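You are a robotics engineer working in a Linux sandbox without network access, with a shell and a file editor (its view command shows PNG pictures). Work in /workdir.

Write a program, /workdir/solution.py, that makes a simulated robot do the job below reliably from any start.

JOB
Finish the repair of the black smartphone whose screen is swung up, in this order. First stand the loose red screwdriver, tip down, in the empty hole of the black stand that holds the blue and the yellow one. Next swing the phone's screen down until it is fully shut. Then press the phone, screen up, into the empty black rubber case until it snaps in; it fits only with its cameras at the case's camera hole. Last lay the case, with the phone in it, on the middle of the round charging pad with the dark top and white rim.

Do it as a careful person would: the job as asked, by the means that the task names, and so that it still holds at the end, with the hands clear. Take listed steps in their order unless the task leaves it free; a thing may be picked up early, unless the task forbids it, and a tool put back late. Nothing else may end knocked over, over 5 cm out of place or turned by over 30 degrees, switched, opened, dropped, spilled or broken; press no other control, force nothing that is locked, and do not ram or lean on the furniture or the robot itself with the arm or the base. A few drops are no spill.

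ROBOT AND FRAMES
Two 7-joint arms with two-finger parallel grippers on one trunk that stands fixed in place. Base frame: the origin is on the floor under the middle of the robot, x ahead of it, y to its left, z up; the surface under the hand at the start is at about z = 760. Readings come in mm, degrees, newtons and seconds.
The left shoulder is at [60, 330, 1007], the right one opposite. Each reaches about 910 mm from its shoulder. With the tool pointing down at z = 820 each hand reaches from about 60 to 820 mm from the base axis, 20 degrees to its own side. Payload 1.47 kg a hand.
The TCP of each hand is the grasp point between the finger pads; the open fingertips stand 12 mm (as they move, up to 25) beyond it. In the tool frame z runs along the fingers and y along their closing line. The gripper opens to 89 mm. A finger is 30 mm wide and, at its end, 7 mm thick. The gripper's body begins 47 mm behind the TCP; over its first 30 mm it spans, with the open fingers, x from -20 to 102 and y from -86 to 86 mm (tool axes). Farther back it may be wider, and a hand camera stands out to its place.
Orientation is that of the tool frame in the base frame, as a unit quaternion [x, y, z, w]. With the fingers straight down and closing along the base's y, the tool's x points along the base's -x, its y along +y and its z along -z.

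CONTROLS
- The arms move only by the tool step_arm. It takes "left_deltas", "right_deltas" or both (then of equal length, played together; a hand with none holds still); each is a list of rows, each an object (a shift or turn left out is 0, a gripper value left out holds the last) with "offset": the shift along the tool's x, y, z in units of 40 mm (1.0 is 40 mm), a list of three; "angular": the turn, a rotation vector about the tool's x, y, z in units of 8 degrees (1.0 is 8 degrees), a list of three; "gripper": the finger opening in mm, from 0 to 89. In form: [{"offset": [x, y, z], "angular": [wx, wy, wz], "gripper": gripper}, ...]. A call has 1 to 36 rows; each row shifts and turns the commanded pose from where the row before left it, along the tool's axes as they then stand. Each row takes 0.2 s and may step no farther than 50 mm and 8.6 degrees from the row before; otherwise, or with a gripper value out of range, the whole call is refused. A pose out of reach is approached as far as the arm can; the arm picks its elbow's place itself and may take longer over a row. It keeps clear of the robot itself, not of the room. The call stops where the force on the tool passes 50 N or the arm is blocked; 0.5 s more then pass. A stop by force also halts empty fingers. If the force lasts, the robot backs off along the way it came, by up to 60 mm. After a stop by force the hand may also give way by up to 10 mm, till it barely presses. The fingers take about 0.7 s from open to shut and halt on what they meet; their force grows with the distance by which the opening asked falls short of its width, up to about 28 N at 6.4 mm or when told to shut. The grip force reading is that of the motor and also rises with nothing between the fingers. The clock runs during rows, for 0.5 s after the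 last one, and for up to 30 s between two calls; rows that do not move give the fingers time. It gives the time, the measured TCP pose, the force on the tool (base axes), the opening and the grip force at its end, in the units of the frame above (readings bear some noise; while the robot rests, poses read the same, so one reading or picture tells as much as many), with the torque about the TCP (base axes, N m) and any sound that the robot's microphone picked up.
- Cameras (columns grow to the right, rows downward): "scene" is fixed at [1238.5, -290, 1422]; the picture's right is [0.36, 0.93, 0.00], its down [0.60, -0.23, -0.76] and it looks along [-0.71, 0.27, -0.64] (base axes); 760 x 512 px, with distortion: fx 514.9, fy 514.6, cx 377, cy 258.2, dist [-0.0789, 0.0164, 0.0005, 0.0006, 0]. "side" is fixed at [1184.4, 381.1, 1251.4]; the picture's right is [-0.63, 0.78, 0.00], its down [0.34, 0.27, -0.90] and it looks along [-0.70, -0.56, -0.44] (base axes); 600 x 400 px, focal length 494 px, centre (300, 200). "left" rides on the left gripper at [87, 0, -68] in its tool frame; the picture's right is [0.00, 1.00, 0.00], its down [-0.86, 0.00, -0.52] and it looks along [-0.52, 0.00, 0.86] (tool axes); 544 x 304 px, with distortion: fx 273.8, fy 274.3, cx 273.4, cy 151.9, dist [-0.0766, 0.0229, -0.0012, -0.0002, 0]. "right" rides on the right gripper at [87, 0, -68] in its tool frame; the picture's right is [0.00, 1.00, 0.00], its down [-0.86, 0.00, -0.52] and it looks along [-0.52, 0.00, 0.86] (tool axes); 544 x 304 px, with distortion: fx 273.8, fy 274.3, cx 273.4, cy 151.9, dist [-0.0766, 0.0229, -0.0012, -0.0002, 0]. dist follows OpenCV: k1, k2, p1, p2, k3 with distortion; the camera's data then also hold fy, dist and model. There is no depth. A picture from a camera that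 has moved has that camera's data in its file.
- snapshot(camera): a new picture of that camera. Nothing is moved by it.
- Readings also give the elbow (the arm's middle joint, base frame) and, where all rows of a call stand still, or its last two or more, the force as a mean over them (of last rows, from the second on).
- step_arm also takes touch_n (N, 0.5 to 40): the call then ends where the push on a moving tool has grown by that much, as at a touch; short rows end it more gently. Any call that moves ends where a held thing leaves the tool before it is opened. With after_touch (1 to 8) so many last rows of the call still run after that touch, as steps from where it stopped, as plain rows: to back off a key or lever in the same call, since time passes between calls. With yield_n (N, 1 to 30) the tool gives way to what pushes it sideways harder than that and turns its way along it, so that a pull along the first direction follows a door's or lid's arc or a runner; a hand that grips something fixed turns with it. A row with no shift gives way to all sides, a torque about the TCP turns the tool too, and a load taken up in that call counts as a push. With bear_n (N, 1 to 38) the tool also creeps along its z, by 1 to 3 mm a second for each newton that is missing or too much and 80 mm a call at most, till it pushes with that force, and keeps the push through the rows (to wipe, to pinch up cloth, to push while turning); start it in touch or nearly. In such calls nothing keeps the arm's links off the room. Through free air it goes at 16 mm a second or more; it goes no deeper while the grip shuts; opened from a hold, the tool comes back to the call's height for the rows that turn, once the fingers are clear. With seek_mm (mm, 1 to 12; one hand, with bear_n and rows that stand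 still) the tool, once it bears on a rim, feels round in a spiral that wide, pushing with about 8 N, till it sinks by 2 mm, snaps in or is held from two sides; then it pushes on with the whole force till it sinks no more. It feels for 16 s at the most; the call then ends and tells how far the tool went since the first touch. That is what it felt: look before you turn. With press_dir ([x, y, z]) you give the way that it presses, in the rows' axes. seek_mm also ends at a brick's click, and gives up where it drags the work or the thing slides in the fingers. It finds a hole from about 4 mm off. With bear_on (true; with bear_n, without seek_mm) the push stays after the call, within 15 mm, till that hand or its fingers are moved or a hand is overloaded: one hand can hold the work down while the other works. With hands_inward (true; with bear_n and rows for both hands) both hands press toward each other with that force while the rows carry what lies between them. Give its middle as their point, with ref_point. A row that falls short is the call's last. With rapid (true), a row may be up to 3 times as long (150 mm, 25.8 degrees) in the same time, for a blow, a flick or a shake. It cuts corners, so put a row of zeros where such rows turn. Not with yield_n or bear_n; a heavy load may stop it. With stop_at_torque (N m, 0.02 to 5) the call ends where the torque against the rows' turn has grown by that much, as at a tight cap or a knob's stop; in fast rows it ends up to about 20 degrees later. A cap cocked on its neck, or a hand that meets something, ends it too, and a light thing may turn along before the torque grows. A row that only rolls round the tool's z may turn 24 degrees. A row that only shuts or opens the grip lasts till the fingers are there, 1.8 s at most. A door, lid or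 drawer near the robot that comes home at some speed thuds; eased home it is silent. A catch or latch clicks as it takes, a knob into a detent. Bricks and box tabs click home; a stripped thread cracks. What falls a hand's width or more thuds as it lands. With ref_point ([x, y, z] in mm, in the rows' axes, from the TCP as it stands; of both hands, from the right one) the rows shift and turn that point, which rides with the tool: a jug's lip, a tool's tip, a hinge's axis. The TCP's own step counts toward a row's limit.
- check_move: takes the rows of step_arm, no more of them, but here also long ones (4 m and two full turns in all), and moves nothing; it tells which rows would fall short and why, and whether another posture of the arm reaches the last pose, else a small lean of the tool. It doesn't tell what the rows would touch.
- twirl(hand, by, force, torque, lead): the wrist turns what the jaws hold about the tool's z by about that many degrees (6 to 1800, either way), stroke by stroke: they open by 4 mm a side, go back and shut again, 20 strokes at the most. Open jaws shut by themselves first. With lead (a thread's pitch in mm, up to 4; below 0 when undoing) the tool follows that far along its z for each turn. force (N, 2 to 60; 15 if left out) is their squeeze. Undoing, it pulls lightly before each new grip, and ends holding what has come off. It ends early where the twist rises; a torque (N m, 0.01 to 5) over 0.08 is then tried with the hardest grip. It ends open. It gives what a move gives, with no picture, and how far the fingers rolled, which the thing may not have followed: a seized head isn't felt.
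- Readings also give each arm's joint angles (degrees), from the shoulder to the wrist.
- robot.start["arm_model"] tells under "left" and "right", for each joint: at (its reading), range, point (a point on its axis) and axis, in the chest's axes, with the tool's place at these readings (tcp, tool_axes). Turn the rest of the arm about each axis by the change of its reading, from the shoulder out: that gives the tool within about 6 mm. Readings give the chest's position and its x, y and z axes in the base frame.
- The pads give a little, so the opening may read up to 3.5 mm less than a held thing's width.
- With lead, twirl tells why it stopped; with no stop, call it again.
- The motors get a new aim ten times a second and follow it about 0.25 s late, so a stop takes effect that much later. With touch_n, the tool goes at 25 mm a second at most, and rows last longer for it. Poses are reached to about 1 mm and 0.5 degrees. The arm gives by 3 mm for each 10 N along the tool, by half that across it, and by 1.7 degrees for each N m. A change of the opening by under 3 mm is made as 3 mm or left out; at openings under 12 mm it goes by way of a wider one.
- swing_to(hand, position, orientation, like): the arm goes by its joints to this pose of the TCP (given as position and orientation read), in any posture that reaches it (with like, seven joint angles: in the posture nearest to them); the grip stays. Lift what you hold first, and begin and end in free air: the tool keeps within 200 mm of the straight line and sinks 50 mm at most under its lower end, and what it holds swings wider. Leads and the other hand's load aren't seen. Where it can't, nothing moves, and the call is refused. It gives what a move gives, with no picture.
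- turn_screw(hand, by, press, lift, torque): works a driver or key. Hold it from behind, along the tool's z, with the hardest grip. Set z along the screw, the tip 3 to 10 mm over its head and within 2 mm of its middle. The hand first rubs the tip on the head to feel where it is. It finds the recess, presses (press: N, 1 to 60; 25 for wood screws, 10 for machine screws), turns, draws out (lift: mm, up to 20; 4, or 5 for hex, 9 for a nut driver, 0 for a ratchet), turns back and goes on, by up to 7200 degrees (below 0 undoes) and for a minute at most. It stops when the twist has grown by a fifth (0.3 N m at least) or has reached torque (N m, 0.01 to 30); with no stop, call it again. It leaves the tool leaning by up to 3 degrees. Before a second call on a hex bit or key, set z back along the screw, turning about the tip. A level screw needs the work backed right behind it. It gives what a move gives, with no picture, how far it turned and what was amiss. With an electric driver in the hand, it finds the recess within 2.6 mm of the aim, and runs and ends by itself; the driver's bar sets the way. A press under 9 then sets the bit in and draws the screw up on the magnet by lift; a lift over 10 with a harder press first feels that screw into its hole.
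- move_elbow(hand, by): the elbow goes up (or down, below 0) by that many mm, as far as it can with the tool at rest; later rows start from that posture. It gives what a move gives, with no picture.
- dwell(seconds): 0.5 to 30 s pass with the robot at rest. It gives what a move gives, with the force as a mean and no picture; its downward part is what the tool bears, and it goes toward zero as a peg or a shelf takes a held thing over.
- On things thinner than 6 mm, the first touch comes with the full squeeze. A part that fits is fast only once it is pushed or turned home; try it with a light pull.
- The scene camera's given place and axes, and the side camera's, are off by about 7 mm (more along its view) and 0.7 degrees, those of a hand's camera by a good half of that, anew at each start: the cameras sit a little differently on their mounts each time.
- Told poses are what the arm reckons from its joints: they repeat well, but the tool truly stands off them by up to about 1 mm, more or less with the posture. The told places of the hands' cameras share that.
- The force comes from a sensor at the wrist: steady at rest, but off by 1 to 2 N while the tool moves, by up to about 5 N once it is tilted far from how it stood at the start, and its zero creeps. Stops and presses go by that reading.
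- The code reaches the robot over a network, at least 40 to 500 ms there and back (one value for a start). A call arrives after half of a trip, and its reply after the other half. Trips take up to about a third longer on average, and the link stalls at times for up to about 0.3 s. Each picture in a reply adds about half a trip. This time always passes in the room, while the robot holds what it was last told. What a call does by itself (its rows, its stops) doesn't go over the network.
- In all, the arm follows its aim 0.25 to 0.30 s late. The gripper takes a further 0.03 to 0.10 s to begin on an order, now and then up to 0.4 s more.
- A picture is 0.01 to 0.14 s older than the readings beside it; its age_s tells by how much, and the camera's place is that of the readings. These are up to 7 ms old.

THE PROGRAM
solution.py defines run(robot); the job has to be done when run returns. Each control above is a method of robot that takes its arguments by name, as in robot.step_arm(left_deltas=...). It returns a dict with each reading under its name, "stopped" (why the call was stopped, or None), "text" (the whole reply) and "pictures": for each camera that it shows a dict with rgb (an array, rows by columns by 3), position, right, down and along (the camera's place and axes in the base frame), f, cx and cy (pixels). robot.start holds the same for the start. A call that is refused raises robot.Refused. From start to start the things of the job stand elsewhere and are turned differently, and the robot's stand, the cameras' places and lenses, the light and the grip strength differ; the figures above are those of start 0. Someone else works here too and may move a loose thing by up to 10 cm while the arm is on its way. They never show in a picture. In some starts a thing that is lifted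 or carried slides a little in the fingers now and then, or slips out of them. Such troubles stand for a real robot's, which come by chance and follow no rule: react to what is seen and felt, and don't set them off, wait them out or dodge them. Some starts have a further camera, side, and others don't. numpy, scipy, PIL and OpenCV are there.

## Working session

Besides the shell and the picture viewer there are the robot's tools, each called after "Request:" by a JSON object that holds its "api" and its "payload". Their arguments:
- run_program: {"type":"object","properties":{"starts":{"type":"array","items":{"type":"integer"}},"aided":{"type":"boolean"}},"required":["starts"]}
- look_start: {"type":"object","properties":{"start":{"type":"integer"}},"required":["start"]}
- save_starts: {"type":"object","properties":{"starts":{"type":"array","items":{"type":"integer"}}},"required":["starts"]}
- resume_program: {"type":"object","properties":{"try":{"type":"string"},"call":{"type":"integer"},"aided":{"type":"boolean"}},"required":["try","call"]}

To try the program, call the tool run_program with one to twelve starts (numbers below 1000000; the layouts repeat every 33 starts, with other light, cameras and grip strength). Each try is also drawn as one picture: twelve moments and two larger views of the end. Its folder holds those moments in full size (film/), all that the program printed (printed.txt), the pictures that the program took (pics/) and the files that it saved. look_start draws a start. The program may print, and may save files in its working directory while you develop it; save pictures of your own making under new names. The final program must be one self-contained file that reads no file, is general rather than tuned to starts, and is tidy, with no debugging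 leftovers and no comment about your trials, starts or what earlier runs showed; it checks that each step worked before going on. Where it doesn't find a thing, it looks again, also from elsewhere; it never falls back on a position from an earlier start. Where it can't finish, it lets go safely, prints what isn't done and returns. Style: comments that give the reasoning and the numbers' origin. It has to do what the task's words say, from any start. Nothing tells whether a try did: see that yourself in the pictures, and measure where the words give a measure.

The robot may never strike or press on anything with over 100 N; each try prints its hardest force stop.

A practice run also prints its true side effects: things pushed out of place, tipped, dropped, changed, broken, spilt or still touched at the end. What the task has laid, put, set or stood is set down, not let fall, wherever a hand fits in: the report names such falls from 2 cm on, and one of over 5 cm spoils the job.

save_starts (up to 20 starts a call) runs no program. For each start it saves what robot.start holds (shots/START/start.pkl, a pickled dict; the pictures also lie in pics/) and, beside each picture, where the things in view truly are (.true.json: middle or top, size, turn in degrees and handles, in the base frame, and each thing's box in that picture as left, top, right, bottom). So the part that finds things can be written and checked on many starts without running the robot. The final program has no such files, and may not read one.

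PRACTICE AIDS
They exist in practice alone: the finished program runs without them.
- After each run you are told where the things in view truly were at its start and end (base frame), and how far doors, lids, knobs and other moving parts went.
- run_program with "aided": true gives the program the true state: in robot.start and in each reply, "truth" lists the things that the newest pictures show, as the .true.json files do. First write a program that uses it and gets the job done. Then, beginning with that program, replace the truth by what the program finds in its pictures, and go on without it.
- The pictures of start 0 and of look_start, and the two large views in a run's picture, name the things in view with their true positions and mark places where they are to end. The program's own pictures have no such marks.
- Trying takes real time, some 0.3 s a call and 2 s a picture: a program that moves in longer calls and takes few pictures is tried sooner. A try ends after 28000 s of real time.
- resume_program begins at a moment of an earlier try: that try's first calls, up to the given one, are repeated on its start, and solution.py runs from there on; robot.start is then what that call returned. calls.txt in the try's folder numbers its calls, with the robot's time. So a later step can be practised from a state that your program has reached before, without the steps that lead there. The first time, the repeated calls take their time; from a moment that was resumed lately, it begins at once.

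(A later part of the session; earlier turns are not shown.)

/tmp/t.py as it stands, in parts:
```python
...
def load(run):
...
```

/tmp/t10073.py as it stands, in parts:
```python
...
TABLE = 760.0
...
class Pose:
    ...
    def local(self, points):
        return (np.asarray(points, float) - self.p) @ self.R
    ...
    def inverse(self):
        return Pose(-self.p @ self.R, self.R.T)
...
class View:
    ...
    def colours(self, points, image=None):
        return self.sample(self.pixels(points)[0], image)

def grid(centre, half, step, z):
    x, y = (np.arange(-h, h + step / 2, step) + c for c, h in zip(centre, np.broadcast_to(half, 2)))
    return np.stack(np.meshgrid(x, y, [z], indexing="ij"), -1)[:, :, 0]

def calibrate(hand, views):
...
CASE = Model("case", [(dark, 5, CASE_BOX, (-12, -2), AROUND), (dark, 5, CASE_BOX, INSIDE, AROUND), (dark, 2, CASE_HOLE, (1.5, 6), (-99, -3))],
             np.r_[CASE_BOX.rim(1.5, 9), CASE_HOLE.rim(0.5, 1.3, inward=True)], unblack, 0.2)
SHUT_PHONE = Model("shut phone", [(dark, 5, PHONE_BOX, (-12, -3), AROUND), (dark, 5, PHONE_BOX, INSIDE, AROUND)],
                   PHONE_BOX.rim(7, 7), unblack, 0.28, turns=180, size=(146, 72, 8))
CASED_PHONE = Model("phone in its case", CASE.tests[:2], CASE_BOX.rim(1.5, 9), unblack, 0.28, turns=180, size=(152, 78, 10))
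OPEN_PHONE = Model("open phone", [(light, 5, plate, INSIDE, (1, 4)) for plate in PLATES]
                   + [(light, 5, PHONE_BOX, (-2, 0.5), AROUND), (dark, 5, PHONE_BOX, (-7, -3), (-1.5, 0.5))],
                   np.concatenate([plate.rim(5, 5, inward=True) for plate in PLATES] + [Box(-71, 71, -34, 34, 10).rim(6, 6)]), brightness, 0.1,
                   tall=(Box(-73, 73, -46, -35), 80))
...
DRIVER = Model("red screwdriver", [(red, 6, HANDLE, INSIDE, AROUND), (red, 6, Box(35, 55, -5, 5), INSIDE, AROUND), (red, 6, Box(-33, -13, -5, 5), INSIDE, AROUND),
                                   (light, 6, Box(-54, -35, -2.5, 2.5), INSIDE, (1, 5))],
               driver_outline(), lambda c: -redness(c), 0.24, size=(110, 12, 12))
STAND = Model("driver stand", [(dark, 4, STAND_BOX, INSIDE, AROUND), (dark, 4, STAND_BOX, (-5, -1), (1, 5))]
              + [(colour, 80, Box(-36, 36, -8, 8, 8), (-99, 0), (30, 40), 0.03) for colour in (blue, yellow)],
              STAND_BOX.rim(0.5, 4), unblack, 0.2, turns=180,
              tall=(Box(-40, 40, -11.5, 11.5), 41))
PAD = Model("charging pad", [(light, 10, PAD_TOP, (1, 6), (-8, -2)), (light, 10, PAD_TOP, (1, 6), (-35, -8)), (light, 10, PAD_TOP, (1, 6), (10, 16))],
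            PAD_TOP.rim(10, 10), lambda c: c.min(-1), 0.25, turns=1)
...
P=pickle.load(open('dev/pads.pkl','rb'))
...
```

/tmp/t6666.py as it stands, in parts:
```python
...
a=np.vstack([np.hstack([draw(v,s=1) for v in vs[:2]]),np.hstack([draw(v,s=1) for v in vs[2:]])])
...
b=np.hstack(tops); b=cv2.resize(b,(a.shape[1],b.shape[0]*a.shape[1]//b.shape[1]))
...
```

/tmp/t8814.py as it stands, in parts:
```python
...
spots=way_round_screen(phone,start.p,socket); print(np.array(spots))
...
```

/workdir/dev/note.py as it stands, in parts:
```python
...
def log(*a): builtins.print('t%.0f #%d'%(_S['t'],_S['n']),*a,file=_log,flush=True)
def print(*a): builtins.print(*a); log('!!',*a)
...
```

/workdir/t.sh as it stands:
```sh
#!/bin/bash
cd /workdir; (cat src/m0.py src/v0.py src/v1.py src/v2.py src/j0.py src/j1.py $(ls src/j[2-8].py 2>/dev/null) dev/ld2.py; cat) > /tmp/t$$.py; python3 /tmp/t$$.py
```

Request:
{"api": "run_program", "payload": {"starts": [48,36,50,51,61,54], "aided": true}}

```text
start 48: the program ran to its end; ended at 394 s after 216 calls; force stops 0; side effects: none; picture: runs/040_start48/film.png
truly, at the start (base frame, mm): red precision screwdriver middle [310.0, 350.0, 766.0], turned -90.0 degrees; front driver stand hole top [462.0, -40.0, 764.0], turned -90.0 degrees; phone screen middle [388.0, 211.0, 804.0], turned to 95.0 degrees (shut 0.0, open 115.0); black phone case middle [298.0, 9.0, 765.0], turned -72.0 degrees; charging pad top [632.0, 70.0, 770.0], turned 174.0 degrees; blue precision screwdriver middle [492.0, -38.0, 819.0], turned -90.0 degrees; yellow precision screwdriver middle [520.0, -38.0, 819.0], turned -90.0 degrees; black driver stand middle [490.0, -40.0, 781.0], turned -90.0 degrees; black speaker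 module middle [458.0, 85.0, 772.0], turned -152.0 degrees; grey loudspeaker middle [519.0, 50.0, 763.0], turned -90.0 degrees; red phone battery middle [453.0, 84.0, 768.0], turned -94.0 degrees; opened phone middle [463.0, 83.0, 767.0], turned -94.0 degrees; clear zip bag middle [540.0, 57.0, 765.0], its own corners [[469.0, 61.0, 775.0], [502.0, -4.0, 767.0], [612.0, 53.0, 761.0], [578.0, 118.0, 763.0]], 100% lying open; flat screen pouch middle [463.0, 84.0, 762.0], turned -89.0 degrees; black sub board middle [529.0, 90.0, 762.0], turned -90.0 degrees; wireless charging pad cord middle [626.0, 31.0, 785.0]
truly, at the end (base frame, mm): red precision screwdriver middle [467.0, -38.0, 818.0], turned 87.0 degrees; front driver stand hole top [462.0, -40.0, 764.0], turned -90.0 degrees; phone screen middle [640.0, 71.0, 778.0], turned to -0.0 degrees (shut 0.0, open 115.0); black phone case middle [640.0, 71.0, 775.0], turned 114.0 degrees; charging pad top [632.0, 70.0, 770.0], turned 174.0 degrees; right mouse button middle [348.0, 540.0, 780.0], slid to -0.0 (shut 0.0, open 1.0); black computer mouse middle [324.0, 523.0, 777.0], turned -112.0 degrees; left mouse button middle [321.0, 551.0, 781.0], slid to -0.0 (shut 0.0, open 1.0); microscope head middle [438.0, 741.0, 972.0], slid to -0.0 (shut 0.0, open 50.0); mouse wheel middle [335.0, 550.0, 778.0], turned to -0.0 degrees (shut 0.0, open 360.0); patterned cloth scrap middle [319.0, 500.0, 760.0], its own corners [[305.0, 575.0, 760.0], [251.0, 464.0, 760.0], [334.0, 424.0, 760.0], [388.0, 535.0, 760.0]], 100% lying open; black card tray middle [482.0, 414.0, 772.0], turned -19.0 degrees; stripped phone chassis middle [479.0, 456.0, 769.0], turned -88.0 degrees; green main board middle [489.0, 462.0, 772.0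], turned -110.0 degrees; white paper slip middle [461.0, 420.0, 760.0], its own corners [[424.0, 492.0, 760.0], [413.0, 356.0, 760.0], [497.0, 349.0, 760.0], [508.0, 485.0, 760.0]], 100% lying open; black back cover middle [470.0, 438.0, 763.0], turned -86.0 degrees
truly, parts that move: phone screen turns from 0 (shut) to 115 (open) degrees: 95 at the start, -0 to 95 on the way, -0 at the end; right mouse button slides from 0 (shut) to 1 (open) mm: -0 at the start, -0 to -0 on the way, -0 at the end; left mouse button slides from 0 (shut) to 1 (open) mm: -0 at the start, -0 to -0 on the way, -0 at the end; microscope head slides from 0 (shut) to 50 (open) mm: -0 at the start, -0 to -0 on the way, -0 at the end; mouse wheel turns from 0 (shut) to 360 (open) degrees: -0 at the start, -0 to -0 on the way, -0 at the end; battery connector turns from 0 (shut) to 45 (open) degrees: 0 at the start, 0 to 0 on the way, 0 at the end; screen connector turns from 0 (shut) to 45 (open) degrees: 0 at the start, 0 to 0 on the way, 0 at the end; case side button slides from 0 (shut) to 1 (open) mm: -0 at the start, -0 to -0 on the way, -0 at the end

start 36: the program ran to its end; ended at 380 s after 197 calls; force stops 0; side effects: none; picture: runs/040_start36/film.png
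truly, at the start (base frame, mm): red precision screwdriver middle [310.0, 550.0, 766.0], turned -90.0 degrees; front driver stand hole top [462.0, 160.0, 764.0], turned -90.0 degrees; phone screen middle [388.0, 411.0, 804.0], turned to 95.0 degrees (shut 0.0, open 115.0); black phone case middle [350.0, 205.0, 765.0], turned -83.0 degrees; charging pad top [627.0, 225.0, 770.0], turned 177.0 degrees; blue precision screwdriver middle [492.0, 162.0, 819.0], turned -90.0 degrees; yellow precision screwdriver middle [520.0, 162.0, 819.0], turned -90.0 degrees; black driver stand middle [490.0, 160.0, 781.0], turned -90.0 degrees; screen connector middle [370.0, 422.0, 764.0], turned to 0.0 degrees (shut 0.0, open 45.0); black phone battery middle [342.0, 415.0, 763.0], turned -98.0 degrees; black smartphone middle [350.0, 416.0, 763.0], turned -98.0 degrees; battery connector middle [367.0, 400.0, 764.0], turned to 0.0 degrees (shut 0.0, open 45.0); wireless charging pad cord middle [619.0, 211.0, 791.0]; masking tape piece middle [488.0, 452.0, 777.0], turned -90.0 degrees; masking tape piece middle [488.0, 474.0, 777.0], turned -90.0 degrees; case side button middle [385.0, 237.0, 765.0], slid to -0.0 (shut 0.0, open 1.0)
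truly, at the end (base frame, mm): red precision screwdriver middle [467.0, 164.0, 817.0], turned 117.0 degrees; front driver stand hole top [462.0, 160.0, 764.0], turned -90.0 degrees; phone screen middle [628.0, 225.0, 778.0], turned to -0.0 degrees (shut 0.0, open 115.0); black phone case middle [628.0, 225.0, 775.0], turned 54.0 degrees; charging pad top [627.0, 225.0, 770.0], turned 177.0 degrees; masking tape piece middle [488.0, 452.0, 777.0], turned -90.0 degrees; masking tape piece middle [488.0, 474.0, 777.0], turned -90.0 degrees; taped screen pouch middle [489.0, 460.0, 773.0], turned -89.0 degrees; masking tape piece middle [501.0, 448.0, 777.0], turned -90.0 degrees; silver bubble pouch middle [464.0, 463.0, 761.0], turned -88.0 degrees; navy screen pouch middle [480.0, 464.0, 766.0], turned -88.0 degrees; black speaker module middle [458.0, 285.0, 772.0], turned -152.0 degrees; red phone battery middle [453.0, 284.0, 768.0], turned -94.0 degrees; black card tray middle [482.0, 613.0, 772.0], turned -19.0 degrees; brown flex cable middle [520.0, 357.0, 762.0], turned -90.0 degrees; opened phone middle [464.0, 283.0, 767.0], turned -94.0 degrees
truly, parts that move: phone screen turns from 0 (shut) to 115 (open) degrees: 95 at the start, -0 to 95 on the way, -0 at the end; screen connector turns from 0 (shut) to 45 (open) degrees: 0 at the start, 0 to 0 on the way, 0 at the end; battery connector turns from 0 (shut) to 45 (open) degrees: 0 at the start, 0 to 0 on the way, 0 at the end; case side button slides from 0 (shut) to 1 (open) mm: -0 at the start, -0 to -0 on the way, -0 at the end; right mouse button slides from 0 (shut) to 1 (open) mm: -0 at the start, -0 to -0 on the way, -0 at the end; left mouse button slides from 0 (shut) to 1 (open) mm: -0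 at the start, -0 to -0 on the way, -0 at the end; mouse wheel turns from 0 (shut) to 360 (open) degrees: -0 at the start, -0 to -0 on the way, -0 at the end; phone power key slides from 0 (shut) to 1 (open) mm: -0 at the start, -0 to -0 on the way, -0 at the end

start 50: the program ran to its end; ended at 1065 s after 578 calls; force stops 0; side effects: none; picture: runs/040_start50/film.png
truly, at the start (base frame, mm): red precision screwdriver middle [260.0, 600.0, 766.0], turned -90.0 degrees; front driver stand hole top [412.0, 210.0, 764.0], turned -90.0 degrees; phone screen middle [338.0, 461.0, 804.0], turned to 95.0 degrees (shut 0.0, open 115.0); black phone case middle [274.0, 241.0, 765.0], turned -109.0 degrees; charging pad top [582.0, 321.0, 770.0], turned 177.0 degrees; masking tape piece middle [438.0, 502.0, 777.0], turned -90.0 degrees; masking tape piece middle [438.0, 524.0, 777.0], turned -90.0 degrees; masking tape piece middle [451.0, 498.0, 777.0], turned -90.0 degrees; taped screen pouch middle [439.0, 510.0, 773.0], turned -89.0 degrees; navy screen pouch middle [430.0, 514.0, 766.0], turned -88.0 degrees; silver bubble pouch middle [414.0, 513.0, 761.0], turned -88.0 degrees; screen connector middle [320.0, 472.0, 764.0], turned to 0.0 degrees (shut 0.0, open 45.0); battery connector middle [317.0, 450.0, 764.0], turned to 0.0 degrees (shut 0.0, open 45.0); black smartphone middle [300.0, 466.0, 763.0], turned -98.0 degrees; black phone battery middle [292.0, 465.0, 763.0], turned -98.0 degrees; black button flex middle [506.0, 490.0, 762.0], turned -90.0 degrees
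truly, at the end (base frame, mm): red precision screwdriver middle [416.0, 208.0, 819.0], turned 124.0 degrees; front driver stand hole top [412.0, 209.0, 764.0], turned -89.0 degrees; phone screen middle [274.0, 245.0, 769.0], turned to -0.0 degrees (shut 0.0, open 115.0); black phone case middle [274.0, 245.0, 765.0], turned -108.0 degrees; charging pad top [582.0, 321.0, 770.0], turned 177.0 degrees; masking tape piece middle [438.0, 502.0, 777.0], turned -90.0 degrees; masking tape piece middle [451.0, 498.0, 777.0], turned -90.0 degrees; masking tape piece middle [438.0, 524.0, 777.0], turned -90.0 degrees; taped screen pouch middle [439.0, 510.0, 773.0], turned -89.0 degrees; navy screen pouch middle [430.0, 514.0, 766.0], turned -88.0 degrees; silver bubble pouch middle [414.0, 513.0, 761.0], turned -88.0 degrees; black speaker module middle [408.0, 335.0, 772.0], turned -152.0 degrees; red phone battery middle [403.0, 334.0, 768.0], turned -94.0 degrees; opened phone middle [414.0, 333.0, 767.0], turned -94.0 degrees; brown flex cable middle [470.0, 407.0, 762.0], turned -90.0 degrees; flat screen pouch middle [414.0, 334.0, 762.0], turned -89.0 degrees
truly, parts that move: phone screen turns from 0 (shut) to 115 (open) degrees: 95 at the start, -0 to 95 on the way, -0 at the end; screen connector turns from 0 (shut) to 45 (open) degrees: 0 at the start, 0 to 0 on the way, 0 at the end; battery connector turns from 0 (shut) to 45 (open) degrees: 0 at the start, 0 to 0 on the way, 0 at the end; case side button slides from 0 (shut) to 1 (open) mm: -0 at the start, -0 to -0 on the way, -0 at the end; right mouse button slides from 0 (shut) to 1 (open) mm: -0 at the start, -0 to -0 on the way, -0 at the end; left mouse button slides from 0 (shut) to 1 (open) mm: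 -0 at the start, -0 to -0 on the way, -0 at the end; mouse wheel turns from 0 (shut) to 360 (open) degrees: -0 at the start, -0 to -0 on the way, -0 at the end; phone power key slides from 0 (shut) to 1 (open) mm: -0 at the start, -0 to -0 on the way, -0 at the end
Trying to stand the red screwdriver in its hole: the red screwdriver slipped out of the fingers.
Trying to stand the red screwdriver in its hole: the red screwdriver slipped out of the fingers.
Trying to stand the red screwdriver in its hole: the screwdriver didn't go into the hole.
Trying to lay the case on the charging pad: the charging pad is nowhere to be seen.
Trying to lay the case on the charging pad: the charging pad is nowhere to be seen.
Trying to lay the case on the charging pad: the charging pad is nowhere to be seen.
Trying to lay the case on the charging pad: the charging pad is nowhere to be seen.
Trying to lay the case on the charging pad: the charging pad is nowhere to be seen.
Trying to lay the case on the charging pad: the charging pad is nowhere to be seen.
Trying to lay the case on the charging pad: the charging pad is nowhere to be seen.
Trying to lay the case on the charging pad: the charging pad is nowhere to be seen.
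Trying to lay the case on the charging pad: the charging pad is nowhere to be seen.
Trying to lay the case on the charging pad: the charging pad is nowhere to be seen.
Not done: lay the case on the charging pad.

start 51: the program ran to its end; ended at 459 s after 221 calls; force stops 0; side effects: none; picture: runs/040_start51/film.png
truly, at the start (base frame, mm): red precision screwdriver middle [260.0, 600.0, 766.0], turned -90.0 degrees; front driver stand hole top [412.0, 210.0, 764.0], turned -90.0 degrees; phone screen middle [338.0, 461.0, 804.0], turned to 95.0 degrees (shut 0.0, open 115.0); black phone case middle [237.0, 288.0, 765.0], turned -86.0 degrees; charging pad top [578.0, 273.0, 770.0], turned 169.0 degrees; square processor chip middle [25.0, 830.0, 763.0], turned -82.0 degrees; tiny power chip middle [0.0, 818.0, 763.0], turned -36.0 degrees; black memory chip middle [4.0, 852.0, 763.0], turned -59.0 degrees; yellow precision screwdriver middle [470.0, 212.0, 819.0], turned -90.0 degrees; blue precision screwdriver middle [442.0, 212.0, 819.0], turned -90.0 degrees; yellow oil bottle cap middle [168.0, 935.0, 828.0], turned -90.0 degrees; blue repaired board middle [10.0, 900.0, 764.0], turned -78.0 degrees; salmon soldering mat middle [-52.0, 875.0, 761.0], turned -90.0 degrees; left mouse button middle [271.0, 801.0, 781.0], slid to -0.0 (shut 0.0, open 1.0); black computer mouse middle [274.0, 773.0, 777.0], turned -112.0 degrees; yellow oil bottle middle [168.0, 935.0, 786.0], turned -90.0 degrees
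truly, at the end (base frame, mm): red precision screwdriver middle [415.0, 212.0, 819.0], turned 115.0 degrees; front driver stand hole top [412.0, 210.0, 764.0], turned -90.0 degrees; phone screen middle [577.0, 271.0, 778.0], turned to -0.0 degrees (shut 0.0, open 115.0); black phone case middle [577.0, 271.0, 775.0], turned 66.0 degrees; charging pad top [578.0, 271.0, 770.0], turned 171.0 degrees; masking tape piece middle [438.0, 502.0, 777.0], turned -90.0 degrees; masking tape piece middle [451.0, 498.0, 777.0], turned -90.0 degrees; masking tape piece middle [438.0, 524.0, 777.0], turned -90.0 degrees; taped screen pouch middle [439.0, 510.0, 773.0], turned -89.0 degrees; navy screen pouch middle [430.0, 514.0, 766.0], turned -88.0 degrees; silver bubble pouch middle [414.0, 513.0, 761.0], turned -88.0 degrees; black speaker module middle [408.0, 335.0, 772.0], turned -152.0 degrees; red phone battery middle [403.0, 334.0, 768.0], turned -94.0 degrees; opened phone middle [414.0, 333.0, 767.0], turned -94.0 degrees; brown flex cable middle [470.0, 407.0, 762.0], turned -90.0 degrees; flat screen pouch middle [414.0, 334.0, 762.0], turned -89.0 degrees
truly, parts that move: phone screen turns from 0 (shut) to 115 (open) degrees: 95 at the start, -0 to 95 on the way, -0 at the end; left mouse button slides from 0 (shut) to 1 (open) mm: -0 at the start, -0 to -0 on the way, -0 at the end; battery connector turns from 0 (shut) to 45 (open) degrees: 0 at the start, 0 to 0 on the way, 0 at the end; screen connector turns from 0 (shut) to 45 (open) degrees: 0 at the start, 0 to 0 on the way, 0 at the end; case side button slides from 0 (shut) to 1 (open) mm: -0 at the start, -0 to -0 on the way, -0 at the end; right mouse button slides from 0 (shut) to 1 (open) mm: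 -0 at the start, -0 to -0 on the way, -0 at the end; mouse wheel turns from 0 (shut) to 360 (open) degrees: -0 at the start, -0 to -0 on the way, -0 at the end; phone power key slides from 0 (shut) to 1 (open) mm: -0 at the start, -0 to -0 on the way, -0 at the end
Trying to stand the red screwdriver in its hole: the left arm fell short.
Trying to lay the case on the charging pad: the case isn't flat on the middle of the pad.

start 61: the program ran to its end; ended at 832 s after 461 calls; force stops 0; side effects: none; picture: runs/040_start61/film.png
truly, at the start (base frame, mm): red precision screwdriver middle [260.0, 550.0, 766.0], turned -90.0 degrees; front driver stand hole top [412.0, 160.0, 764.0], turned -90.0 degrees; phone screen middle [338.0, 411.0, 804.0], turned to 95.0 degrees (shut 0.0, open 115.0); black phone case middle [300.0, 205.0, 765.0], turned -83.0 degrees; charging pad top [581.0, 274.0, 770.0], turned 38.0 degrees; blue precision screwdriver middle [442.0, 162.0, 819.0], turned -90.0 degrees; yellow precision screwdriver middle [470.0, 162.0, 819.0], turned -90.0 degrees; black driver stand middle [440.0, 160.0, 781.0], turned -90.0 degrees; black phone battery middle [292.0, 415.0, 763.0], turned -98.0 degrees; screen connector middle [320.0, 422.0, 764.0], turned to 0.0 degrees (shut 0.0, open 45.0); black smartphone middle [300.0, 416.0, 763.0], turned -98.0 degrees; battery connector middle [317.0, 400.0, 764.0], turned to 0.0 degrees (shut 0.0, open 45.0); masking tape piece middle [438.0, 452.0, 777.0], turned -90.0 degrees; masking tape piece middle [438.0, 474.0, 777.0], turned -90.0 degrees; silver bubble pouch middle [414.0, 463.0, 761.0], turned -88.0 degrees; taped screen pouch middle [439.0, 460.0, 773.0],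 turned -89.0 degrees
truly, at the end (base frame, mm): red precision screwdriver middle [413.0, 165.0, 818.0], turned 117.0 degrees; front driver stand hole top [412.0, 160.0, 764.0], turned -90.0 degrees; phone screen middle [579.0, 269.0, 778.0], turned to -0.0 degrees (shut 0.0, open 115.0); black phone case middle [579.0, 269.0, 775.0], turned -120.0 degrees; charging pad top [581.0, 274.0, 770.0], turned 38.0 degrees; masking tape piece middle [438.0, 452.0, 777.0], turned -90.0 degrees; masking tape piece middle [438.0, 474.0, 777.0], turned -90.0 degrees; masking tape piece middle [451.0, 448.0, 777.0], turned -90.0 degrees; taped screen pouch middle [439.0, 460.0, 773.0], turned -89.0 degrees; navy screen pouch middle [430.0, 464.0, 766.0], turned -88.0 degrees; silver bubble pouch middle [414.0, 463.0, 761.0], turned -88.0 degrees; brown flex cable middle [470.0, 357.0, 762.0], turned -90.0 degrees; black button flex middle [506.0, 440.0, 762.0], turned -90.0 degrees; black speaker module middle [408.0, 285.0, 772.0], turned -152.0 degrees; tan flex cable middle [509.0, 430.0, 762.0], turned -90.0 degrees; red phone battery middle [403.0, 284.0, 768.0], turned -94.0 degrees
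truly, parts that move: phone screen turns from 0 (shut) to 115 (open) degrees: 95 at the start, -0 to 95 on the way, -0 at the end; screen connector turns from 0 (shut) to 45 (open) degrees: 0 at the start, 0 to 0 on the way, 0 at the end; battery connector turns from 0 (shut) to 45 (open) degrees: 0 at the start, 0 to 0 on the way, 0 at the end; case side button slides from 0 (shut) to 1 (open) mm: -0 at the start, -0 to -0 on the way, -0 at the end; right mouse button slides from 0 (shut) to 1 (open) mm: -0 at the start, -0 to -0 on the way, -0 at the end; left mouse button slides from 0 (shut) to 1 (open) mm: -0 at the start, -0 to -0 on the way, -0 at the end; mouse wheel turns from 0 (shut) to 360 (open) degrees: -0 at the start, -0 to -0 on the way, -0 at the end; phone power key slides from 0 (shut) to 1 (open) mm: -0 at the start, -0 to -0 on the way, -0 at the end
Trying to press the phone into its case: the case is not where it was.
Trying to press the phone into its case: the case is not where it was.
Trying to press the phone into its case: the case is not where it was.
Trying to press the phone into its case: the case is not where it was.
Trying to lay the case on the charging pad: the charging pad is nowhere to be seen.

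start 54: the program ran to its end; ended at 455 s after 186 calls; force stops 0; side effects: none; picture: runs/040_start54/film.png
truly, at the start (base frame, mm): red precision screwdriver middle [573.0, 205.0, 766.0], turned -135.0 degrees; front driver stand hole top [404.0, -178.0, 764.0], turned -135.0 degrees; phone screen middle [530.0, 52.0, 804.0], turned to 95.0 degrees (shut 0.0, open 115.0); black phone case middle [314.0, -41.0, 765.0], turned 56.0 degrees; charging pad top [603.0, -219.0, 770.0], turned 35.0 degrees; yellow precision screwdriver middle [447.0, -218.0, 819.0], turned -135.0 degrees; blue precision screwdriver middle [428.0, -198.0, 819.0], turned -135.0 degrees; black driver stand middle [424.0, -198.0, 781.0], turned -135.0 degrees; black phone battery middle [500.0, 87.0, 763.0], turned -143.0 degrees; black smartphone middle [507.0, 82.0, 763.0], turned -143.0 degrees; grey loudspeaker middle [509.0, -155.0, 763.0], turned -135.0 degrees; clear zip bag middle [531.0, -162.0, 766.0], its own corners [[484.0, -108.0, 774.0], [461.0, -178.0, 769.0], [575.0, -217.0, 760.0], [601.0, -148.0, 762.0]], 100% lying open; battery connector middle [507.0, 59.0, 764.0], turned to 0.0 degrees (shut 0.0, open 45.0); screen connector middle [524.0, 72.0, 764.0], turned to 0.0 degrees (shut 0.0, open 45.0); wireless charging pad cord middle [617.0, -255.0, 782.0]; black sub board middle [544.0, -133.0, 762.0], turned -135.0 degrees
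truly, at the end (base frame, mm): red precision screwdriver middle [407.0, -179.0, 819.0], turned 71.0 degrees; front driver stand hole top [405.0, -178.0, 764.0], turned -135.0 degrees; phone screen middle [595.0, -217.0, 779.0], turned to -0.0 degrees (shut 0.0, open 115.0); black phone case middle [595.0, -217.0, 775.0], turned 72.0 degrees; charging pad top [603.0, -219.0, 770.0], turned 34.0 degrees; yellow precision screwdriver middle [447.0, -218.0, 819.0], turned -135.0 degrees; blue precision screwdriver middle [428.0, -198.0, 819.0], turned -135.0 degrees; black driver stand middle [424.0, -198.0, 781.0], turned -135.0 degrees; wireless charging pad plug middle [601.0, -346.0, 772.0], turned -135.0 degrees; salmon soldering mat middle [546.0, 620.0, 761.0], turned -135.0 degrees
truly, parts that move: phone screen turns from 0 (shut) to 115 (open) degrees: 95 at the start, -0 to 95 on the way, -0 at the end; battery connector turns from 0 (shut) to 45 (open) degrees: 0 at the start, 0 to 0 on the way, 0 at the end; screen connector turns from 0 (shut) to 45 (open) degrees: 0 at the start, 0 to 0 on the way, 0 at the end; right mouse button slides from 0 (shut) to 1 (open) mm: -0 at the start, -0 to -0 on the way, -0 at the end; case side button slides from 0 (shut) to 1 (open) mm: -0 at the start, -0 to -0 on the way, -0 at the end; phone power key slides from 0 (shut) to 1 (open) mm: -0 at the start, -0 to -0 on the way, -0 at the end; alcohol pump dish slides from 0 (shut) to 6 (open) mm: -0 at the start, -0 to -0 on the way, -0 at the end; fifth organiser lid turns from 0 (shut) to 120 (open) degrees: -0 at the start, -0 to -0 on the way, -0 at the end
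```

```bash
cd /workdir && grep -E "charging pad" runs/040_start50/log.txt | sed -E 's/  +/ /g; s/\[ /[/g' | cut -c1-150 | head -24; echo; grep -E "charging pad" runs/040_start61/log.txt | sed -E 's/  +/ /g; s/\[ /[/g' | cut -c1-150 | awk '$NF>0.04' | head -30
```

```text
t513 #241 guess charging pad [582.5 320. 760. ] yaw 0.0 ERR [0.5 -1. -7. ] 0.0 tilt None/0 0.41 0.33
t513 #241 guess charging pad [332.5 700. 760. ] yaw 0.0 ERR [-249.5 379. -7. ] 0.0 tilt None/0 0.21 0.01
t513 #241 guess charging pad [502.5 687.5 760. ] yaw 0.0 ERR [-79.5 366.5 -7. ] 0.0 tilt None/0 0.18 0.03
t513 #241 guess charging pad [417.5 470. 760. ] yaw 0.0 ERR [-164.5 149. -7. ] 0.0 tilt None/0 0.18 0.02
t513 #241 guess charging pad [415. 695. 760.] yaw 0.0 ERR [-167. 374. -7.] 0.0 tilt None/0 0.17 0.02
t513 #241 guess charging pad [640. 642.5 760. ] yaw 0.0 ERR [58. 321.5 -7. ] 0.0 tilt None/0 0.16 0.04
t513 #241 guess charging pad [332.5 560. 760. ] yaw 0.0 ERR [-249.5 239. -7. ] 0.0 tilt None/0 0.16 0.01
t513 #241 guess charging pad [665. 230. 760.] yaw 0.0 ERR [83. -91. -7.] 0.0 tilt None/0 0.15 0.01
t523 #247 recognise charging pad [582.8 322.2 760. ] yaw 0.0 ERR [0.8 1.2 -7. ] 0.0 tilt None/0 2 0.38 0.66
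t554 #269 guess charging pad [580. 320. 760.] yaw 0.0 ERR [-2. -1. -7.] 0.0 tilt None/0 0.45 0.36
t554 #269 guess charging pad [335. 700. 760.] yaw 0.0 ERR [-247. 379. -7.] 0.0 tilt None/0 0.2 0.02
t554 #269 guess charging pad [417.5 697.5 760. ] yaw 0.0 ERR [-164.5 376.5 -7. ] 0.0 tilt None/0 0.18 0.04
t554 #269 guess charging pad [607.5 625. 760. ] yaw 0.0 ERR [25.5 304. -7. ] 0.0 tilt None/0 0.17 0.05
t554 #269 guess charging pad [667.5 250. 760. ] yaw 0.0 ERR [85.5 -71. -7. ] 0.0 tilt None/0 0.14 0.01
t554 #269 guess charging pad [507.5 370. 760. ] yaw 0.0 ERR [-74.5 49. -7. ] 0.0 tilt None/0 0.14 0.02
t554 #269 guess charging pad [415. 552.5 760. ] yaw 0.0 ERR [-167. 231.5 -7. ] 0.0 tilt None/0 0.14 0.04
t554 #269 guess charging pad [312.5 125. 760. ] yaw 0.0 ERR [-269.5 -196. -7. ] 0.0 tilt None/0 0.14 0.0
t562 #273 recognise charging pad [582.4 322.7 760. ] yaw 0.0 ERR [0.4 1.7 -7. ] 0.0 tilt None/-0 2 0.42 0.65
t599 #295 guess charging pad [580. 320. 760.] yaw 0.0 ERR [-2. -1. -7.] 0.0 tilt None/0 0.38 0.3
t599 #295 guess charging pad [327.5 700. 760. ] yaw 0.0 ERR [-254.5 379. -7. ] 0.0 tilt None/0 0.22 0.01
t599 #295 guess charging pad [417.5 467.5 760. ] yaw 0.0 ERR [-164.5 146.5 -7. ] 0.0 tilt None/0 0.18 0.03
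t599 #295 guess charging pad [397.5 -410. 760. ] yaw 0.0 ERR [-184.5 -731. -7. ] 0.0 tilt None/0 0.17 0.0
t599 #295 guess charging pad [415. 550. 760.] yaw 0.0 ERR [-167. 229. -7.] 0.0 tilt None/0 0.16 0.03
t599 #295 guess charging pad [407.5 697.5 760. ] yaw 0.0 ERR [-174.5 376.5 -7. ] 0.0 tilt None/0 0.16 0.02

t623 #345 guess charging pad [577.5 272.5 760. ] yaw 0.0 ERR [-3.5 -1.5 -7. ] 0.0 tilt None/0 0.6 0.3
t623 #345 guess charging pad [272.5 697.5 760. ] yaw 0.0 ERR [-308.5 423.5 -7. ] 0.0 tilt None/0 0.23 0.05
t623 #345 guess charging pad [597.5 665. 760. ] yaw 0.0 ERR [16.5 391. -7. ] 0.0 tilt None/0 0.21 0.06
t633 #351 recognise charging pad [583.8 275.2 760. ] yaw -0.0 ERR [2.8 1.2 -7. ] -0.0 tilt None/-0 2 0.67 0.59
t633 #351 guess charging pad [582.5 272.5 760. ] yaw 0.0 ERR [1.5 -1.5 -7. ] 0.0 tilt None/0 0.64 0.27
t633 #351 guess charging pad [280. 692.5 760. ] yaw 0.0 ERR [-301. 418.5 -7. ] 0.0 tilt None/0 0.21 0.09
t633 #351 guess charging pad [605. 660. 760.] yaw 0.0 ERR [24. 386. -7.] 0.0 tilt None/0 0.21 0.05
t640 #355 recognise charging pad [582.5 272. 760. ] yaw 0.0 ERR [1.5 -2. -7. ] 0.0 tilt None/-0 2 0.66 0.59
t681 #377 guess charging pad [580. 272.5 760. ] yaw 0.0 ERR [-1. -1.5 -7. ] 0.0 tilt None/0 0.65 0.29
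t681 #377 guess charging pad [275. 695. 760.] yaw 0.0 ERR [-306. 421. -7.] 0.0 tilt None/0 0.24 0.07
t681 #377 guess charging pad [605. 665. 760.] yaw 0.0 ERR [24. 391. -7.] 0.0 tilt None/0 0.23 0.07
t688 #381 recognise charging pad [584.2 273.2 760. ] yaw -0.0 ERR [3.2 -0.8 -7. ] -0.0 tilt None/-0 2 0.65 0.57
t720 #403 guess charging pad [580. 272.5 760. ] yaw 0.0 ERR [-1. -1.5 -7. ] 0.0 tilt None/0 0.64 0.28
t720 #403 guess charging pad [277.5 697.5 760. ] yaw 0.0 ERR [-303.5 423.5 -7. ] 0.0 tilt None/0 0.28 0.1
t720 #403 guess charging pad [602.5 662.5 760. ] yaw 0.0 ERR [21.5 388.5 -7. ] 0.0 tilt None/0 0.21 0.06
t728 #407 recognise charging pad [583.6 275.2 760. ] yaw 0.0 ERR [2.6 1.2 -7. ] 0.0 tilt None/-0 2 0.68 0.58
t728 #407 !! Trying to lay the case on the charging pad: the charging pad is nowhere to be seen.
t728 #407 guess charging pad [577.5 272.5 760. ] yaw 0.0 ERR [-3.5 -1.5 -7. ] 0.0 tilt None/0 0.6 0.3
t728 #407 guess charging pad [272.5 697.5 760. ] yaw 0.0 ERR [-308.5 423.5 -7. ] 0.0 tilt None/0 0.23 0.05
t728 #407 guess charging pad [597.5 665. 760. ] yaw 0.0 ERR [16.5 391. -7. ] 0.0 tilt None/0 0.21 0.06
t735 #411 recognise charging pad [583.7 275.4 760. ] yaw -0.0 ERR [2.7 1.4 -7. ] -0.0 tilt None/-0 2 0.68 0.58
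t735 #411 guess charging pad [582.5 272.5 760. ] yaw 0.0 ERR [1.5 -1.5 -7. ] 0.0 tilt None/0 0.64 0.27
t735 #411 guess charging pad [280. 692.5 760. ] yaw 0.0 ERR [-301. 418.5 -7. ] 0.0 tilt None/0 0.21 0.09
t735 #411 guess charging pad [605. 660. 760.] yaw 0.0 ERR [24. 386. -7.] 0.0 tilt None/0 0.21 0.05
t742 #415 recognise charging pad [583.1 272.6 760. ] yaw -0.0 ERR [2.1 -1.4 -7. ] -0.0 tilt None/-0 2 0.7 0.6
t811 #451 peek charging pad [581.7 276.1 760. ] yaw 0.0 ERR [0.7 2.1 -7. ] 0.0 tilt None/0 1.0 [-1.5 3.3 -0. ]
t827 #460 pad charging pad [582.9 274.8 760. ] yaw 0.0 ERR [1.9 0.8 -7. ] 0.0 tilt None/-0 1.0 [9.5 1.7 -10. ]
```

```bash
cd /workdir && grep -E " case \[|shut phone|!!|choose" runs/040_start61/log.txt | grep -v guess | sed -E 's/  +/ /g; s/\[ /[/g' | cut -c1-150 | sed -n 4,30p; echo; grep -B6 -E "!!" runs/040_start51/log.txt | sed -E 's/  +/ /g; s/\[ /[/g' | cut -c1-170
```

```text
t257 #110 recognise case [302. 204.6 760. ] yaw 96.4 ERR [2. -0.4 -2. ] -0.6 tilt 0/-0 2 0.55 0.65
t267 #114 recognise shut phone [301.3 414.9 760. ] yaw 81.6 ERR [1.3 -1.1 -0. ] -0.4 tilt 0/-0 2 0.69 0.86
t267 #114 choose left 3.99
t275 #119 close_in shut phone [302.6 418.1 760. ] yaw 81.6 ERR [2.6 2.1 -0. ] -0.4 tilt 0/-0 0.97
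t276 #121 close_in shut phone [302.9 417.6 760. ] yaw 81.6 ERR [2.9 1.6 -0. ] -0.4 tilt 0/0 0.92
t278 #123 close_in shut phone [302.9 419.5 760. ] yaw 81.7 ERR [2.9 3.5 -0. ] -0.3 tilt 0/0 0.79
t283 #127 watch shut phone [301.7 416.6 760. ] yaw 81.8 ERR [-0.3 0.6 -0. ] -0.2 tilt 0/0 0.53 [-3. 0.8 -0. ]
t290 #132 peek case [301.9 207.7 760. ] yaw 95.6 ERR [1.9 2.7 -2. ] -1.4 tilt 0/-0 0.71 [3.1 -0.2 -0. ] -0.87
t290 #133 watch shut phone [269.7 215.6 789.8] yaw 96.4 ERR [3.7 0.7 -0.2] -0.6 tilt 0/-0 0.92 [0. -4.9 -0. ]
t294 #136 rise shut phone [302.2 207.7 770.3] yaw 95.5 ERR [5.2 0.7 0.3] -0.5 tilt 0/-0 [0.2 -0. 10.3]
t298 #140 peek case [300.5 206.9 760. ] yaw 96.8 ERR [0.5 1.9 -2. ] -0.2 tilt 0/-0 0.57 [-0.7 1.5 -0. ] 1.24
t298 #140 !! Trying to press the phone into its case: the case is not where it was.
t318 #149 recognise case [299.6 203.5 760. ] yaw 95.9 ERR [-0.4 -1.5 -2. ] -1.1 tilt 0/-0 2 0.59 0.58
t327 #153 recognise shut phone [303.8 417.8 760. ] yaw 81.9 ERR [1.8 0.8 -0. ] -0.1 tilt 0/-0 2 0.78 0.84
t327 #153 choose left 4.04
t334 #158 close_in shut phone [304.7 418.1 760. ] yaw 81.7 ERR [2.7 1.1 -0. ] -0.3 tilt 0/0 0.97
t351 #167 felt shut phone [304.7 418.1 760.3] yaw 81.7 ERR [2.7 1.1 0.3] -0.3 tilt 0/-0 tilt 0.0 seen 760.0 0.0
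t352 #169 close_in shut phone [304.8 419.6 760. ] yaw 82.1 ERR [2.8 2.6 -0. ] 0.1 tilt 0/0 0.68
t357 #173 watch shut phone [303.5 416.9 760. ] yaw 81.8 ERR [-0.5 0.9 -0. ] -0.2 tilt 0/0 0.56 [-2.9 0.8 -0. ]
t364 #178 peek case [302. 207.7 760. ] yaw 96.8 ERR [2. 2.7 -2. ] -0.2 tilt 0/-0 0.81 [3.9 -2.7 -0. ] 0.88
t364 #179 watch shut phone [267.5 214.6 790. ] yaw 95.9 ERR [4.5 0.6 -0. ] -1.1 tilt 0/-0 0.89 [0.1 -4.8 -0. ]
t371 #185 rise shut phone [302.1 207.9 770.3] yaw 96.5 ERR [5.1 0.8 -0.7] -0.5 tilt 0/0 [0.2 0.2 10.3]
t374 #189 peek case [301.3 207.7 760. ] yaw 96.9 ERR [1.3 2.7 -2. ] -0.1 tilt 0/0 0.62 [0.1 0.6 -0. ] 0.16
t374 #189 !! Trying to press the phone into its case: the case is not where it was.
t394 #198 recognise case [299.9 203.4 760. ] yaw 96.0 ERR [-0.1 -1.6 -2. ] -1.0 tilt 0/-0 2 0.59 0.57
t404 #202 recognise shut phone [304.8 416.2 760. ] yaw 81.4 ERR [0.8 -0.8 0. ] -0.6 tilt 0/0 2 0.68 0.81
t404 #202 choose left 6.15

t144 #52 peck red screwdriver [416.5 212. 829.4] yaw 135.1 ERR [-0.9 -0.6 1.4] 110.1 tilt 1/90 [0. 0.] False [0.2 -0.9 14.4] [3. -4.4 1.8]
t147 #53 posture step_arm left [390.7 201.1 845. ] [8. 45. 53. 152. 78. -94. 176.]
t147 #54 inserted red screwdriver [417.5 212.6 820. ] yaw -22.4 ERR [0. -0.9 1. ] -47.4 tilt 1/90 [0.7 -0. 5. ] 0.0
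t149 #55 posture step_arm left [390.7 200.9 846.5] [8. 45. 53. 152. 78. -94. 176.]
t150 #56 posture step_arm left [384.4 198.2 851.1] [8. 45. 55. 153. 80. -94. 176.]
t151 #57 posture step_arm left [353. 181.6 873.7] [11. 42. 61. 153. 89. -95. 175.]
t151 #57 !! Trying to stand the red screwdriver in its hole: the left arm fell short.
--
t385 #181 posture step_arm left [607.6 344.3 795.5] [118. -74. -96. 104. -76. 80. -74.]
t387 #182 posture step_arm left [608.4 344.3 855.7] [118. -70. -91. 102. -71. 85. -75.]
t388 #183 posture step_arm left [608.5 344.2 955.2] [119. -64. -83. 94. -64. 94. -78.]
t396 #187 recognise phone in its case [599. 325.1 770.7] yaw -113.4 ERR [0.1 0.4 0.7] 0.6 tilt 6/7 2 0.84 0.94
t396 #187 laid phone in its case [599. 325.1 770.7] yaw -113.4 ERR [0.1 0.4 0.7] 0.6 tilt 6/7 6.6 green 0.0
t396 #187 pad charging pad [590.8 344.6 760. ] yaw 0.0 ERR [12.8 73.6 -7. ] 0.0 tilt None/0 0.31 [-15.7 -15.4 -8.8]
t396 #187 !! Trying to lay the case on the charging pad: the case isn't flat on the middle of the pad.
```

View /workdir/runs/040_start50/film.png

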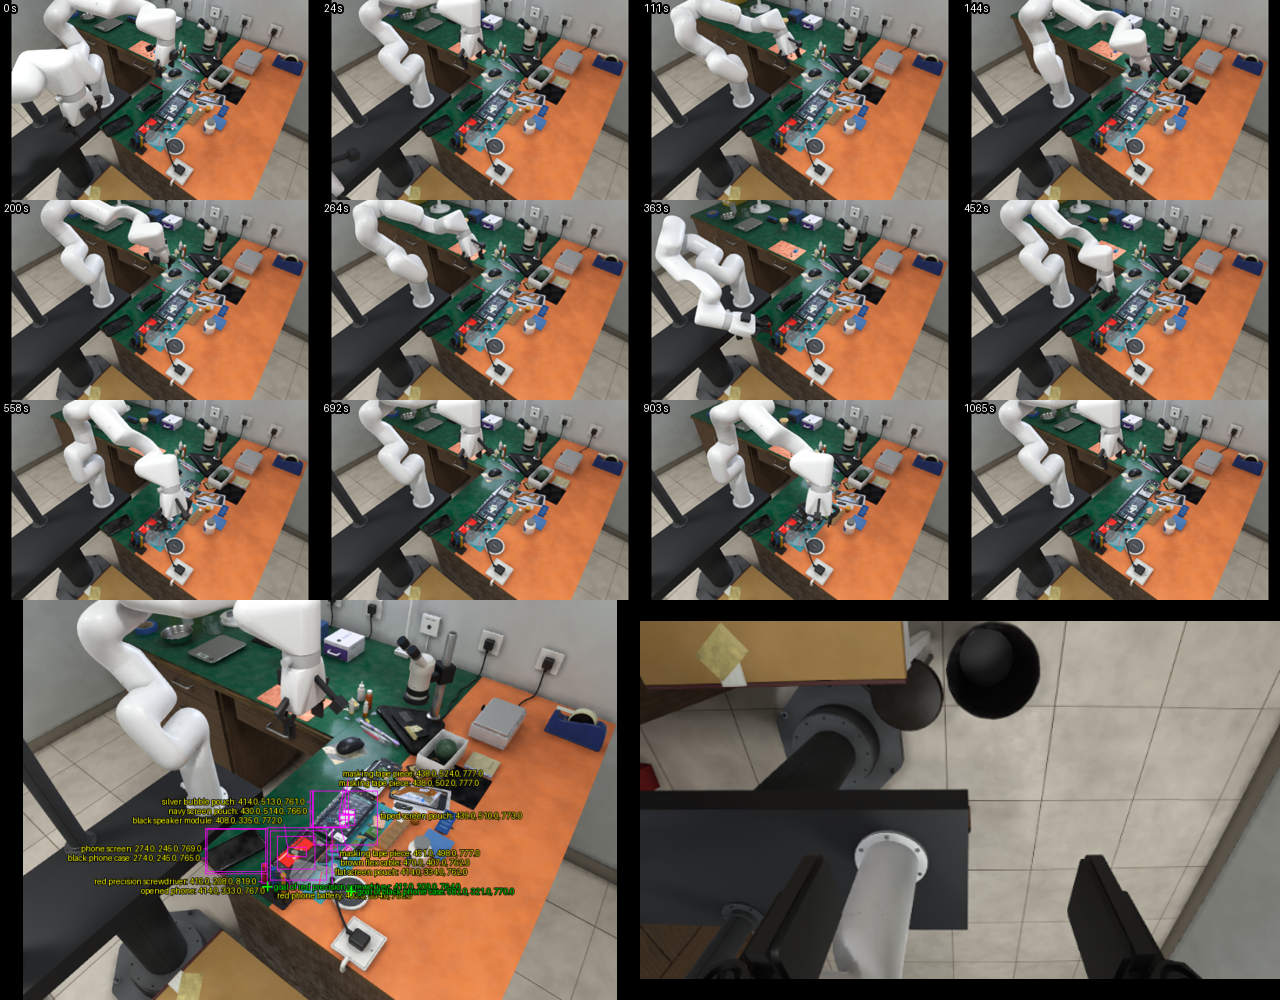

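```bash
cd /workdir && cat > dev/calset.py <<'EOF'
import re
def hand_views(run):
    """per hand: stub hand, told camera, calibrated camera, all views sharing the stub"""
    out={}
    for d in pickle.load(open(run+'/views.pkl','rb')):
        h=out.setdefault(d['hand'],dict(hand=type('H',(),{})(),told=Pose(*d['cam']),views=[]))
        H=h['hand']; H.pose=Pose(d['p'],d['R']); H.opening=d['w']; H.camera=Pose(*d['cam']); h['used']=Pose(*d['cam'])
        v=View(d['pic'],H); v.d=d; h['views'].append(v)
    return out
def delta(a,b):
    d=a.inverse()*b; return np.r_[d.p,Rotation.from_matrix(d.R).as_rotvec(degrees=True)*10]
EOF
(cat dev/calset.py; cat <<'EOF'
for run in ['runs/040_start50','runs/040_start61','runs/039_start57','runs/040_start51','runs/040_start48','runs/040_start36','runs/039_start46']:
    for name,h in hand_views(run).items():
        V=[v for v in h['views'] if not v.d['load']]
        if len(V)<12: continue
        H=h['hand']; H.camera=h['told']; calibrate(H,V[:22])
        print(run[5:],name,len(V),'used',delta(h['told'],h['used']),'all',delta(h['told'],H.camera),'diff',delta(H.camera,h['used']))
EOF
) | ./t.sh
```

```text
040_start50 left 183 used [-2.8 -3.8 -0.4  2.9  0.8 -1.9] all [-3.7 -2.2 -2.1  3.7  1.8 -0.3] diff [ 0.9 -1.6  1.7 -0.7 -0.9 -1.6]
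040_start50 right 30 used [ 0.1  0.2 -9.9 -5.6  2.1 -0.1] all [ 2.2  3.  -7.8 -2.4  0.4  2.2] diff [-2.1 -2.8 -2.2 -3.1  1.7 -2.3]
040_start61 left 89 used [ 6.9 -1.6 -0.3 -0.8 -0.3  1.5] all [ 4.8  0.7 -3.2 -0.1  1.2 -2. ] diff [ 2.1 -2.2  2.9 -0.7 -1.5  3.5]
040_start61 right 20 used [ 0.8  0.3  2.8 -1.6  1.4  0.1] all [ 2.6 -0.1  1.5 -2.3 -0.4  0.2] diff [-1.8  0.4  1.3  0.7  1.7 -0.1]
039_start57 left 28 used [ 0.4 -0.1  9.2  0.2  3.5 -1. ] all [-0.9  0.2  9.3  1.1  4.9 -0.8] diff [ 1.3 -0.3 -0.1 -0.9 -1.4 -0.2]
039_start57 right 28 used [-3.1  3.2  1.2  0.1  1.9 -2.6] all [-4.2  3.9  0.8  0.5  3.1 -1.5] diff [ 1.  -0.7  0.4 -0.4 -1.1 -1.1]
040_start51 left 43 used [  2.9   4.6 -14.    1.7   3.5  -0.5] all [  3.9   1.2 -13.3  -2.    2.2  -0.5] diff [-1.   3.4 -0.7  3.7  1.3  0. ]
040_start48 left 29 used [-0.1 -5.8  8.3  1.1 -0.5  0.1] all [-0.5 -5.2  9.4  1.7 -0.7  1.7] diff [ 0.4 -0.6 -1.1 -0.7  0.2 -1.6]
040_start36 left 35 used [ 1.8 -0.8 -4.5  0.9  3.1 -1.4] all [ 2.5 -0.  -5.7  0.9  2.2 -0.4] diff [-0.7 -0.7  1.2  0.   0.8 -1. ]
039_start46 left 16 used [ 5.6 -2.9 -2.1  1.3  0.2 -3.7] all [ 2.6 -4.1 -2.1  0.3  3.3 -2.6] diff [ 3.   1.2  0.   1.  -3.1 -1.1]
039_start46 right 26 used [ 3.2  2.7 -7.1  0.4 -2.  -1.6] all [ 2.1  2.9 -4.8  0.4 -1.  -2.8] diff [ 1.1 -0.2 -2.3  0.1 -1.   1.3]
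```

```bash
cd /workdir && nproc && cat > dev/cal2.py <<'EOF'
PLANE = grid((480, 0), (420, 850), 1.3, TABLE + 4)
def flatten(view):
    colour, seen = view.colours(PLANE)
    grey = np.log(colour.sum(2) + 40)
    grey -= cv2.GaussianBlur(grey, None, 5)
    seen &= np.linalg.norm(PLANE - view.place, axis=2) < 600
    return (view, Pose(view.place, view.axes), np.clip(128 + 150 * grey, 0, 255).astype(np.uint8), cv2.erode(seen.astype(np.uint8), np.ones((17, 17))))
def match(A, B, n=250):
    (a, cam_a, flat_a, seen_a), (b, cam_b, flat_b, seen_b) = A, B
    here = cv2.goodFeaturesToTrack(flat_a, n, 0.05, 8, mask=seen_a & seen_b, blockSize=7)
    if here is None or np.linalg.norm(a.place - b.place) < 40:
        return None
    there = cv2.calcOpticalFlowPyrLK(flat_a, flat_b, here, None, winSize=(15, 15), maxLevel=2)[0]
    back = cv2.calcOpticalFlowPyrLK(flat_b, flat_a, there, None, winSize=(15, 15), maxLevel=2)[0]
    good = (np.linalg.norm(back - here, axis=2)[:, 0] < 0.3) & (np.linalg.norm(there - here, axis=2)[:, 0] < 15)
    return [cam.local(PLANE[0, 0] + 1.3 * np.c_[spots[good, 0, ::-1], np.zeros(good.sum())]) for cam, spots in ((cam_a, here), (cam_b, there))]
def events(run):
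    M={m.name:m for m in (CASE,SHUT_PHONE,CASED_PHONE,OPEN_PHONE,DRIVER,STAND,PAD)}
    for l in open(run+'/log.txt'):
        m=re.match(r't\d+ #(\d+) (recognise|close_in|peek) (.*?) \[(.*?)\] yaw (\S+) ERR \[(.*?)\]',l)
        if m and np.hypot(*np.array(m[6].split(),float)[:2])<9: yield int(m[1]),m[2],M[m[3]]
def prep(run):
    cv2.setNumThreads(1)
    out={}
    for name,h in hand_views(run).items():
        V=h['views'][:45]; H=h['hand']; ns=sum(np.allclose(v.d['cam'][0],h['told'].p) for v in V)
        F=[];P=[]
        for i,v in enumerate(V):
            if v.d['load']: F.append(None); continue
            H.camera=h['told'] if i<ns else h['used']
            F.append(flatten(v))
            for j in range(i):
                r=F[j] and match(F[j],F[i])
                if r and len(r[0]): P.append((j,i,*r))
        out[name]=dict(ns=ns,pairs=P)
    pickle.dump(out,open('/tmp/cal_'+run[5:]+'.pkl','wb'))
EOF
(cat dev/calset.py dev/cal2.py; cat <<'EOF'
import multiprocessing,time
t=time.time()
with multiprocessing.Pool(os.cpu_count()) as p: p.map(prep,sorted(glob.glob('runs/03[2-49]_*')+glob.glob('runs/040_*')),1)
print(time.time()-t)
EOF
) | OMP_NUM_THREADS=1 ./t.sh; ls /tmp/cal_* | wc -l
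```

```text
2
18multiprocessing.pool.RemoteTraceback: 
"""
Traceback (most recent call last):
  File "/tmp/t10793.py", line 1243, in prep
    for name,h in hand_views(run).items():
                  ~~~~~~~~~~^^^^^
  File "/tmp/t10793.py", line 1213, in hand_views
    h=out.setdefault(d['hand'],dict(hand=type('H',(),{})(),told=Pose(*d['cam']),views=[]))
                                                                      ~^^^^^^^
KeyError: 'cam'
"""

The above exception was the direct cause of the following exception:

Traceback (most recent call last):
  File "/tmp/t10793.py", line 1257, in <module>
    with multiprocessing.Pool(os.cpu_count()) as p: p.map(prep,sorted(glob.glob('runs/03[2-49]_*')+glob.glob('runs/040_*')),1)
                                                    ~~~~~^^^^^^^^^^^^^^^^^^^^^^^^^^^^^^^^^^^^^^^^^^^^^^^^^^^^^^^^^^^^^^^^^^^^^
KeyError: 'cam'
```

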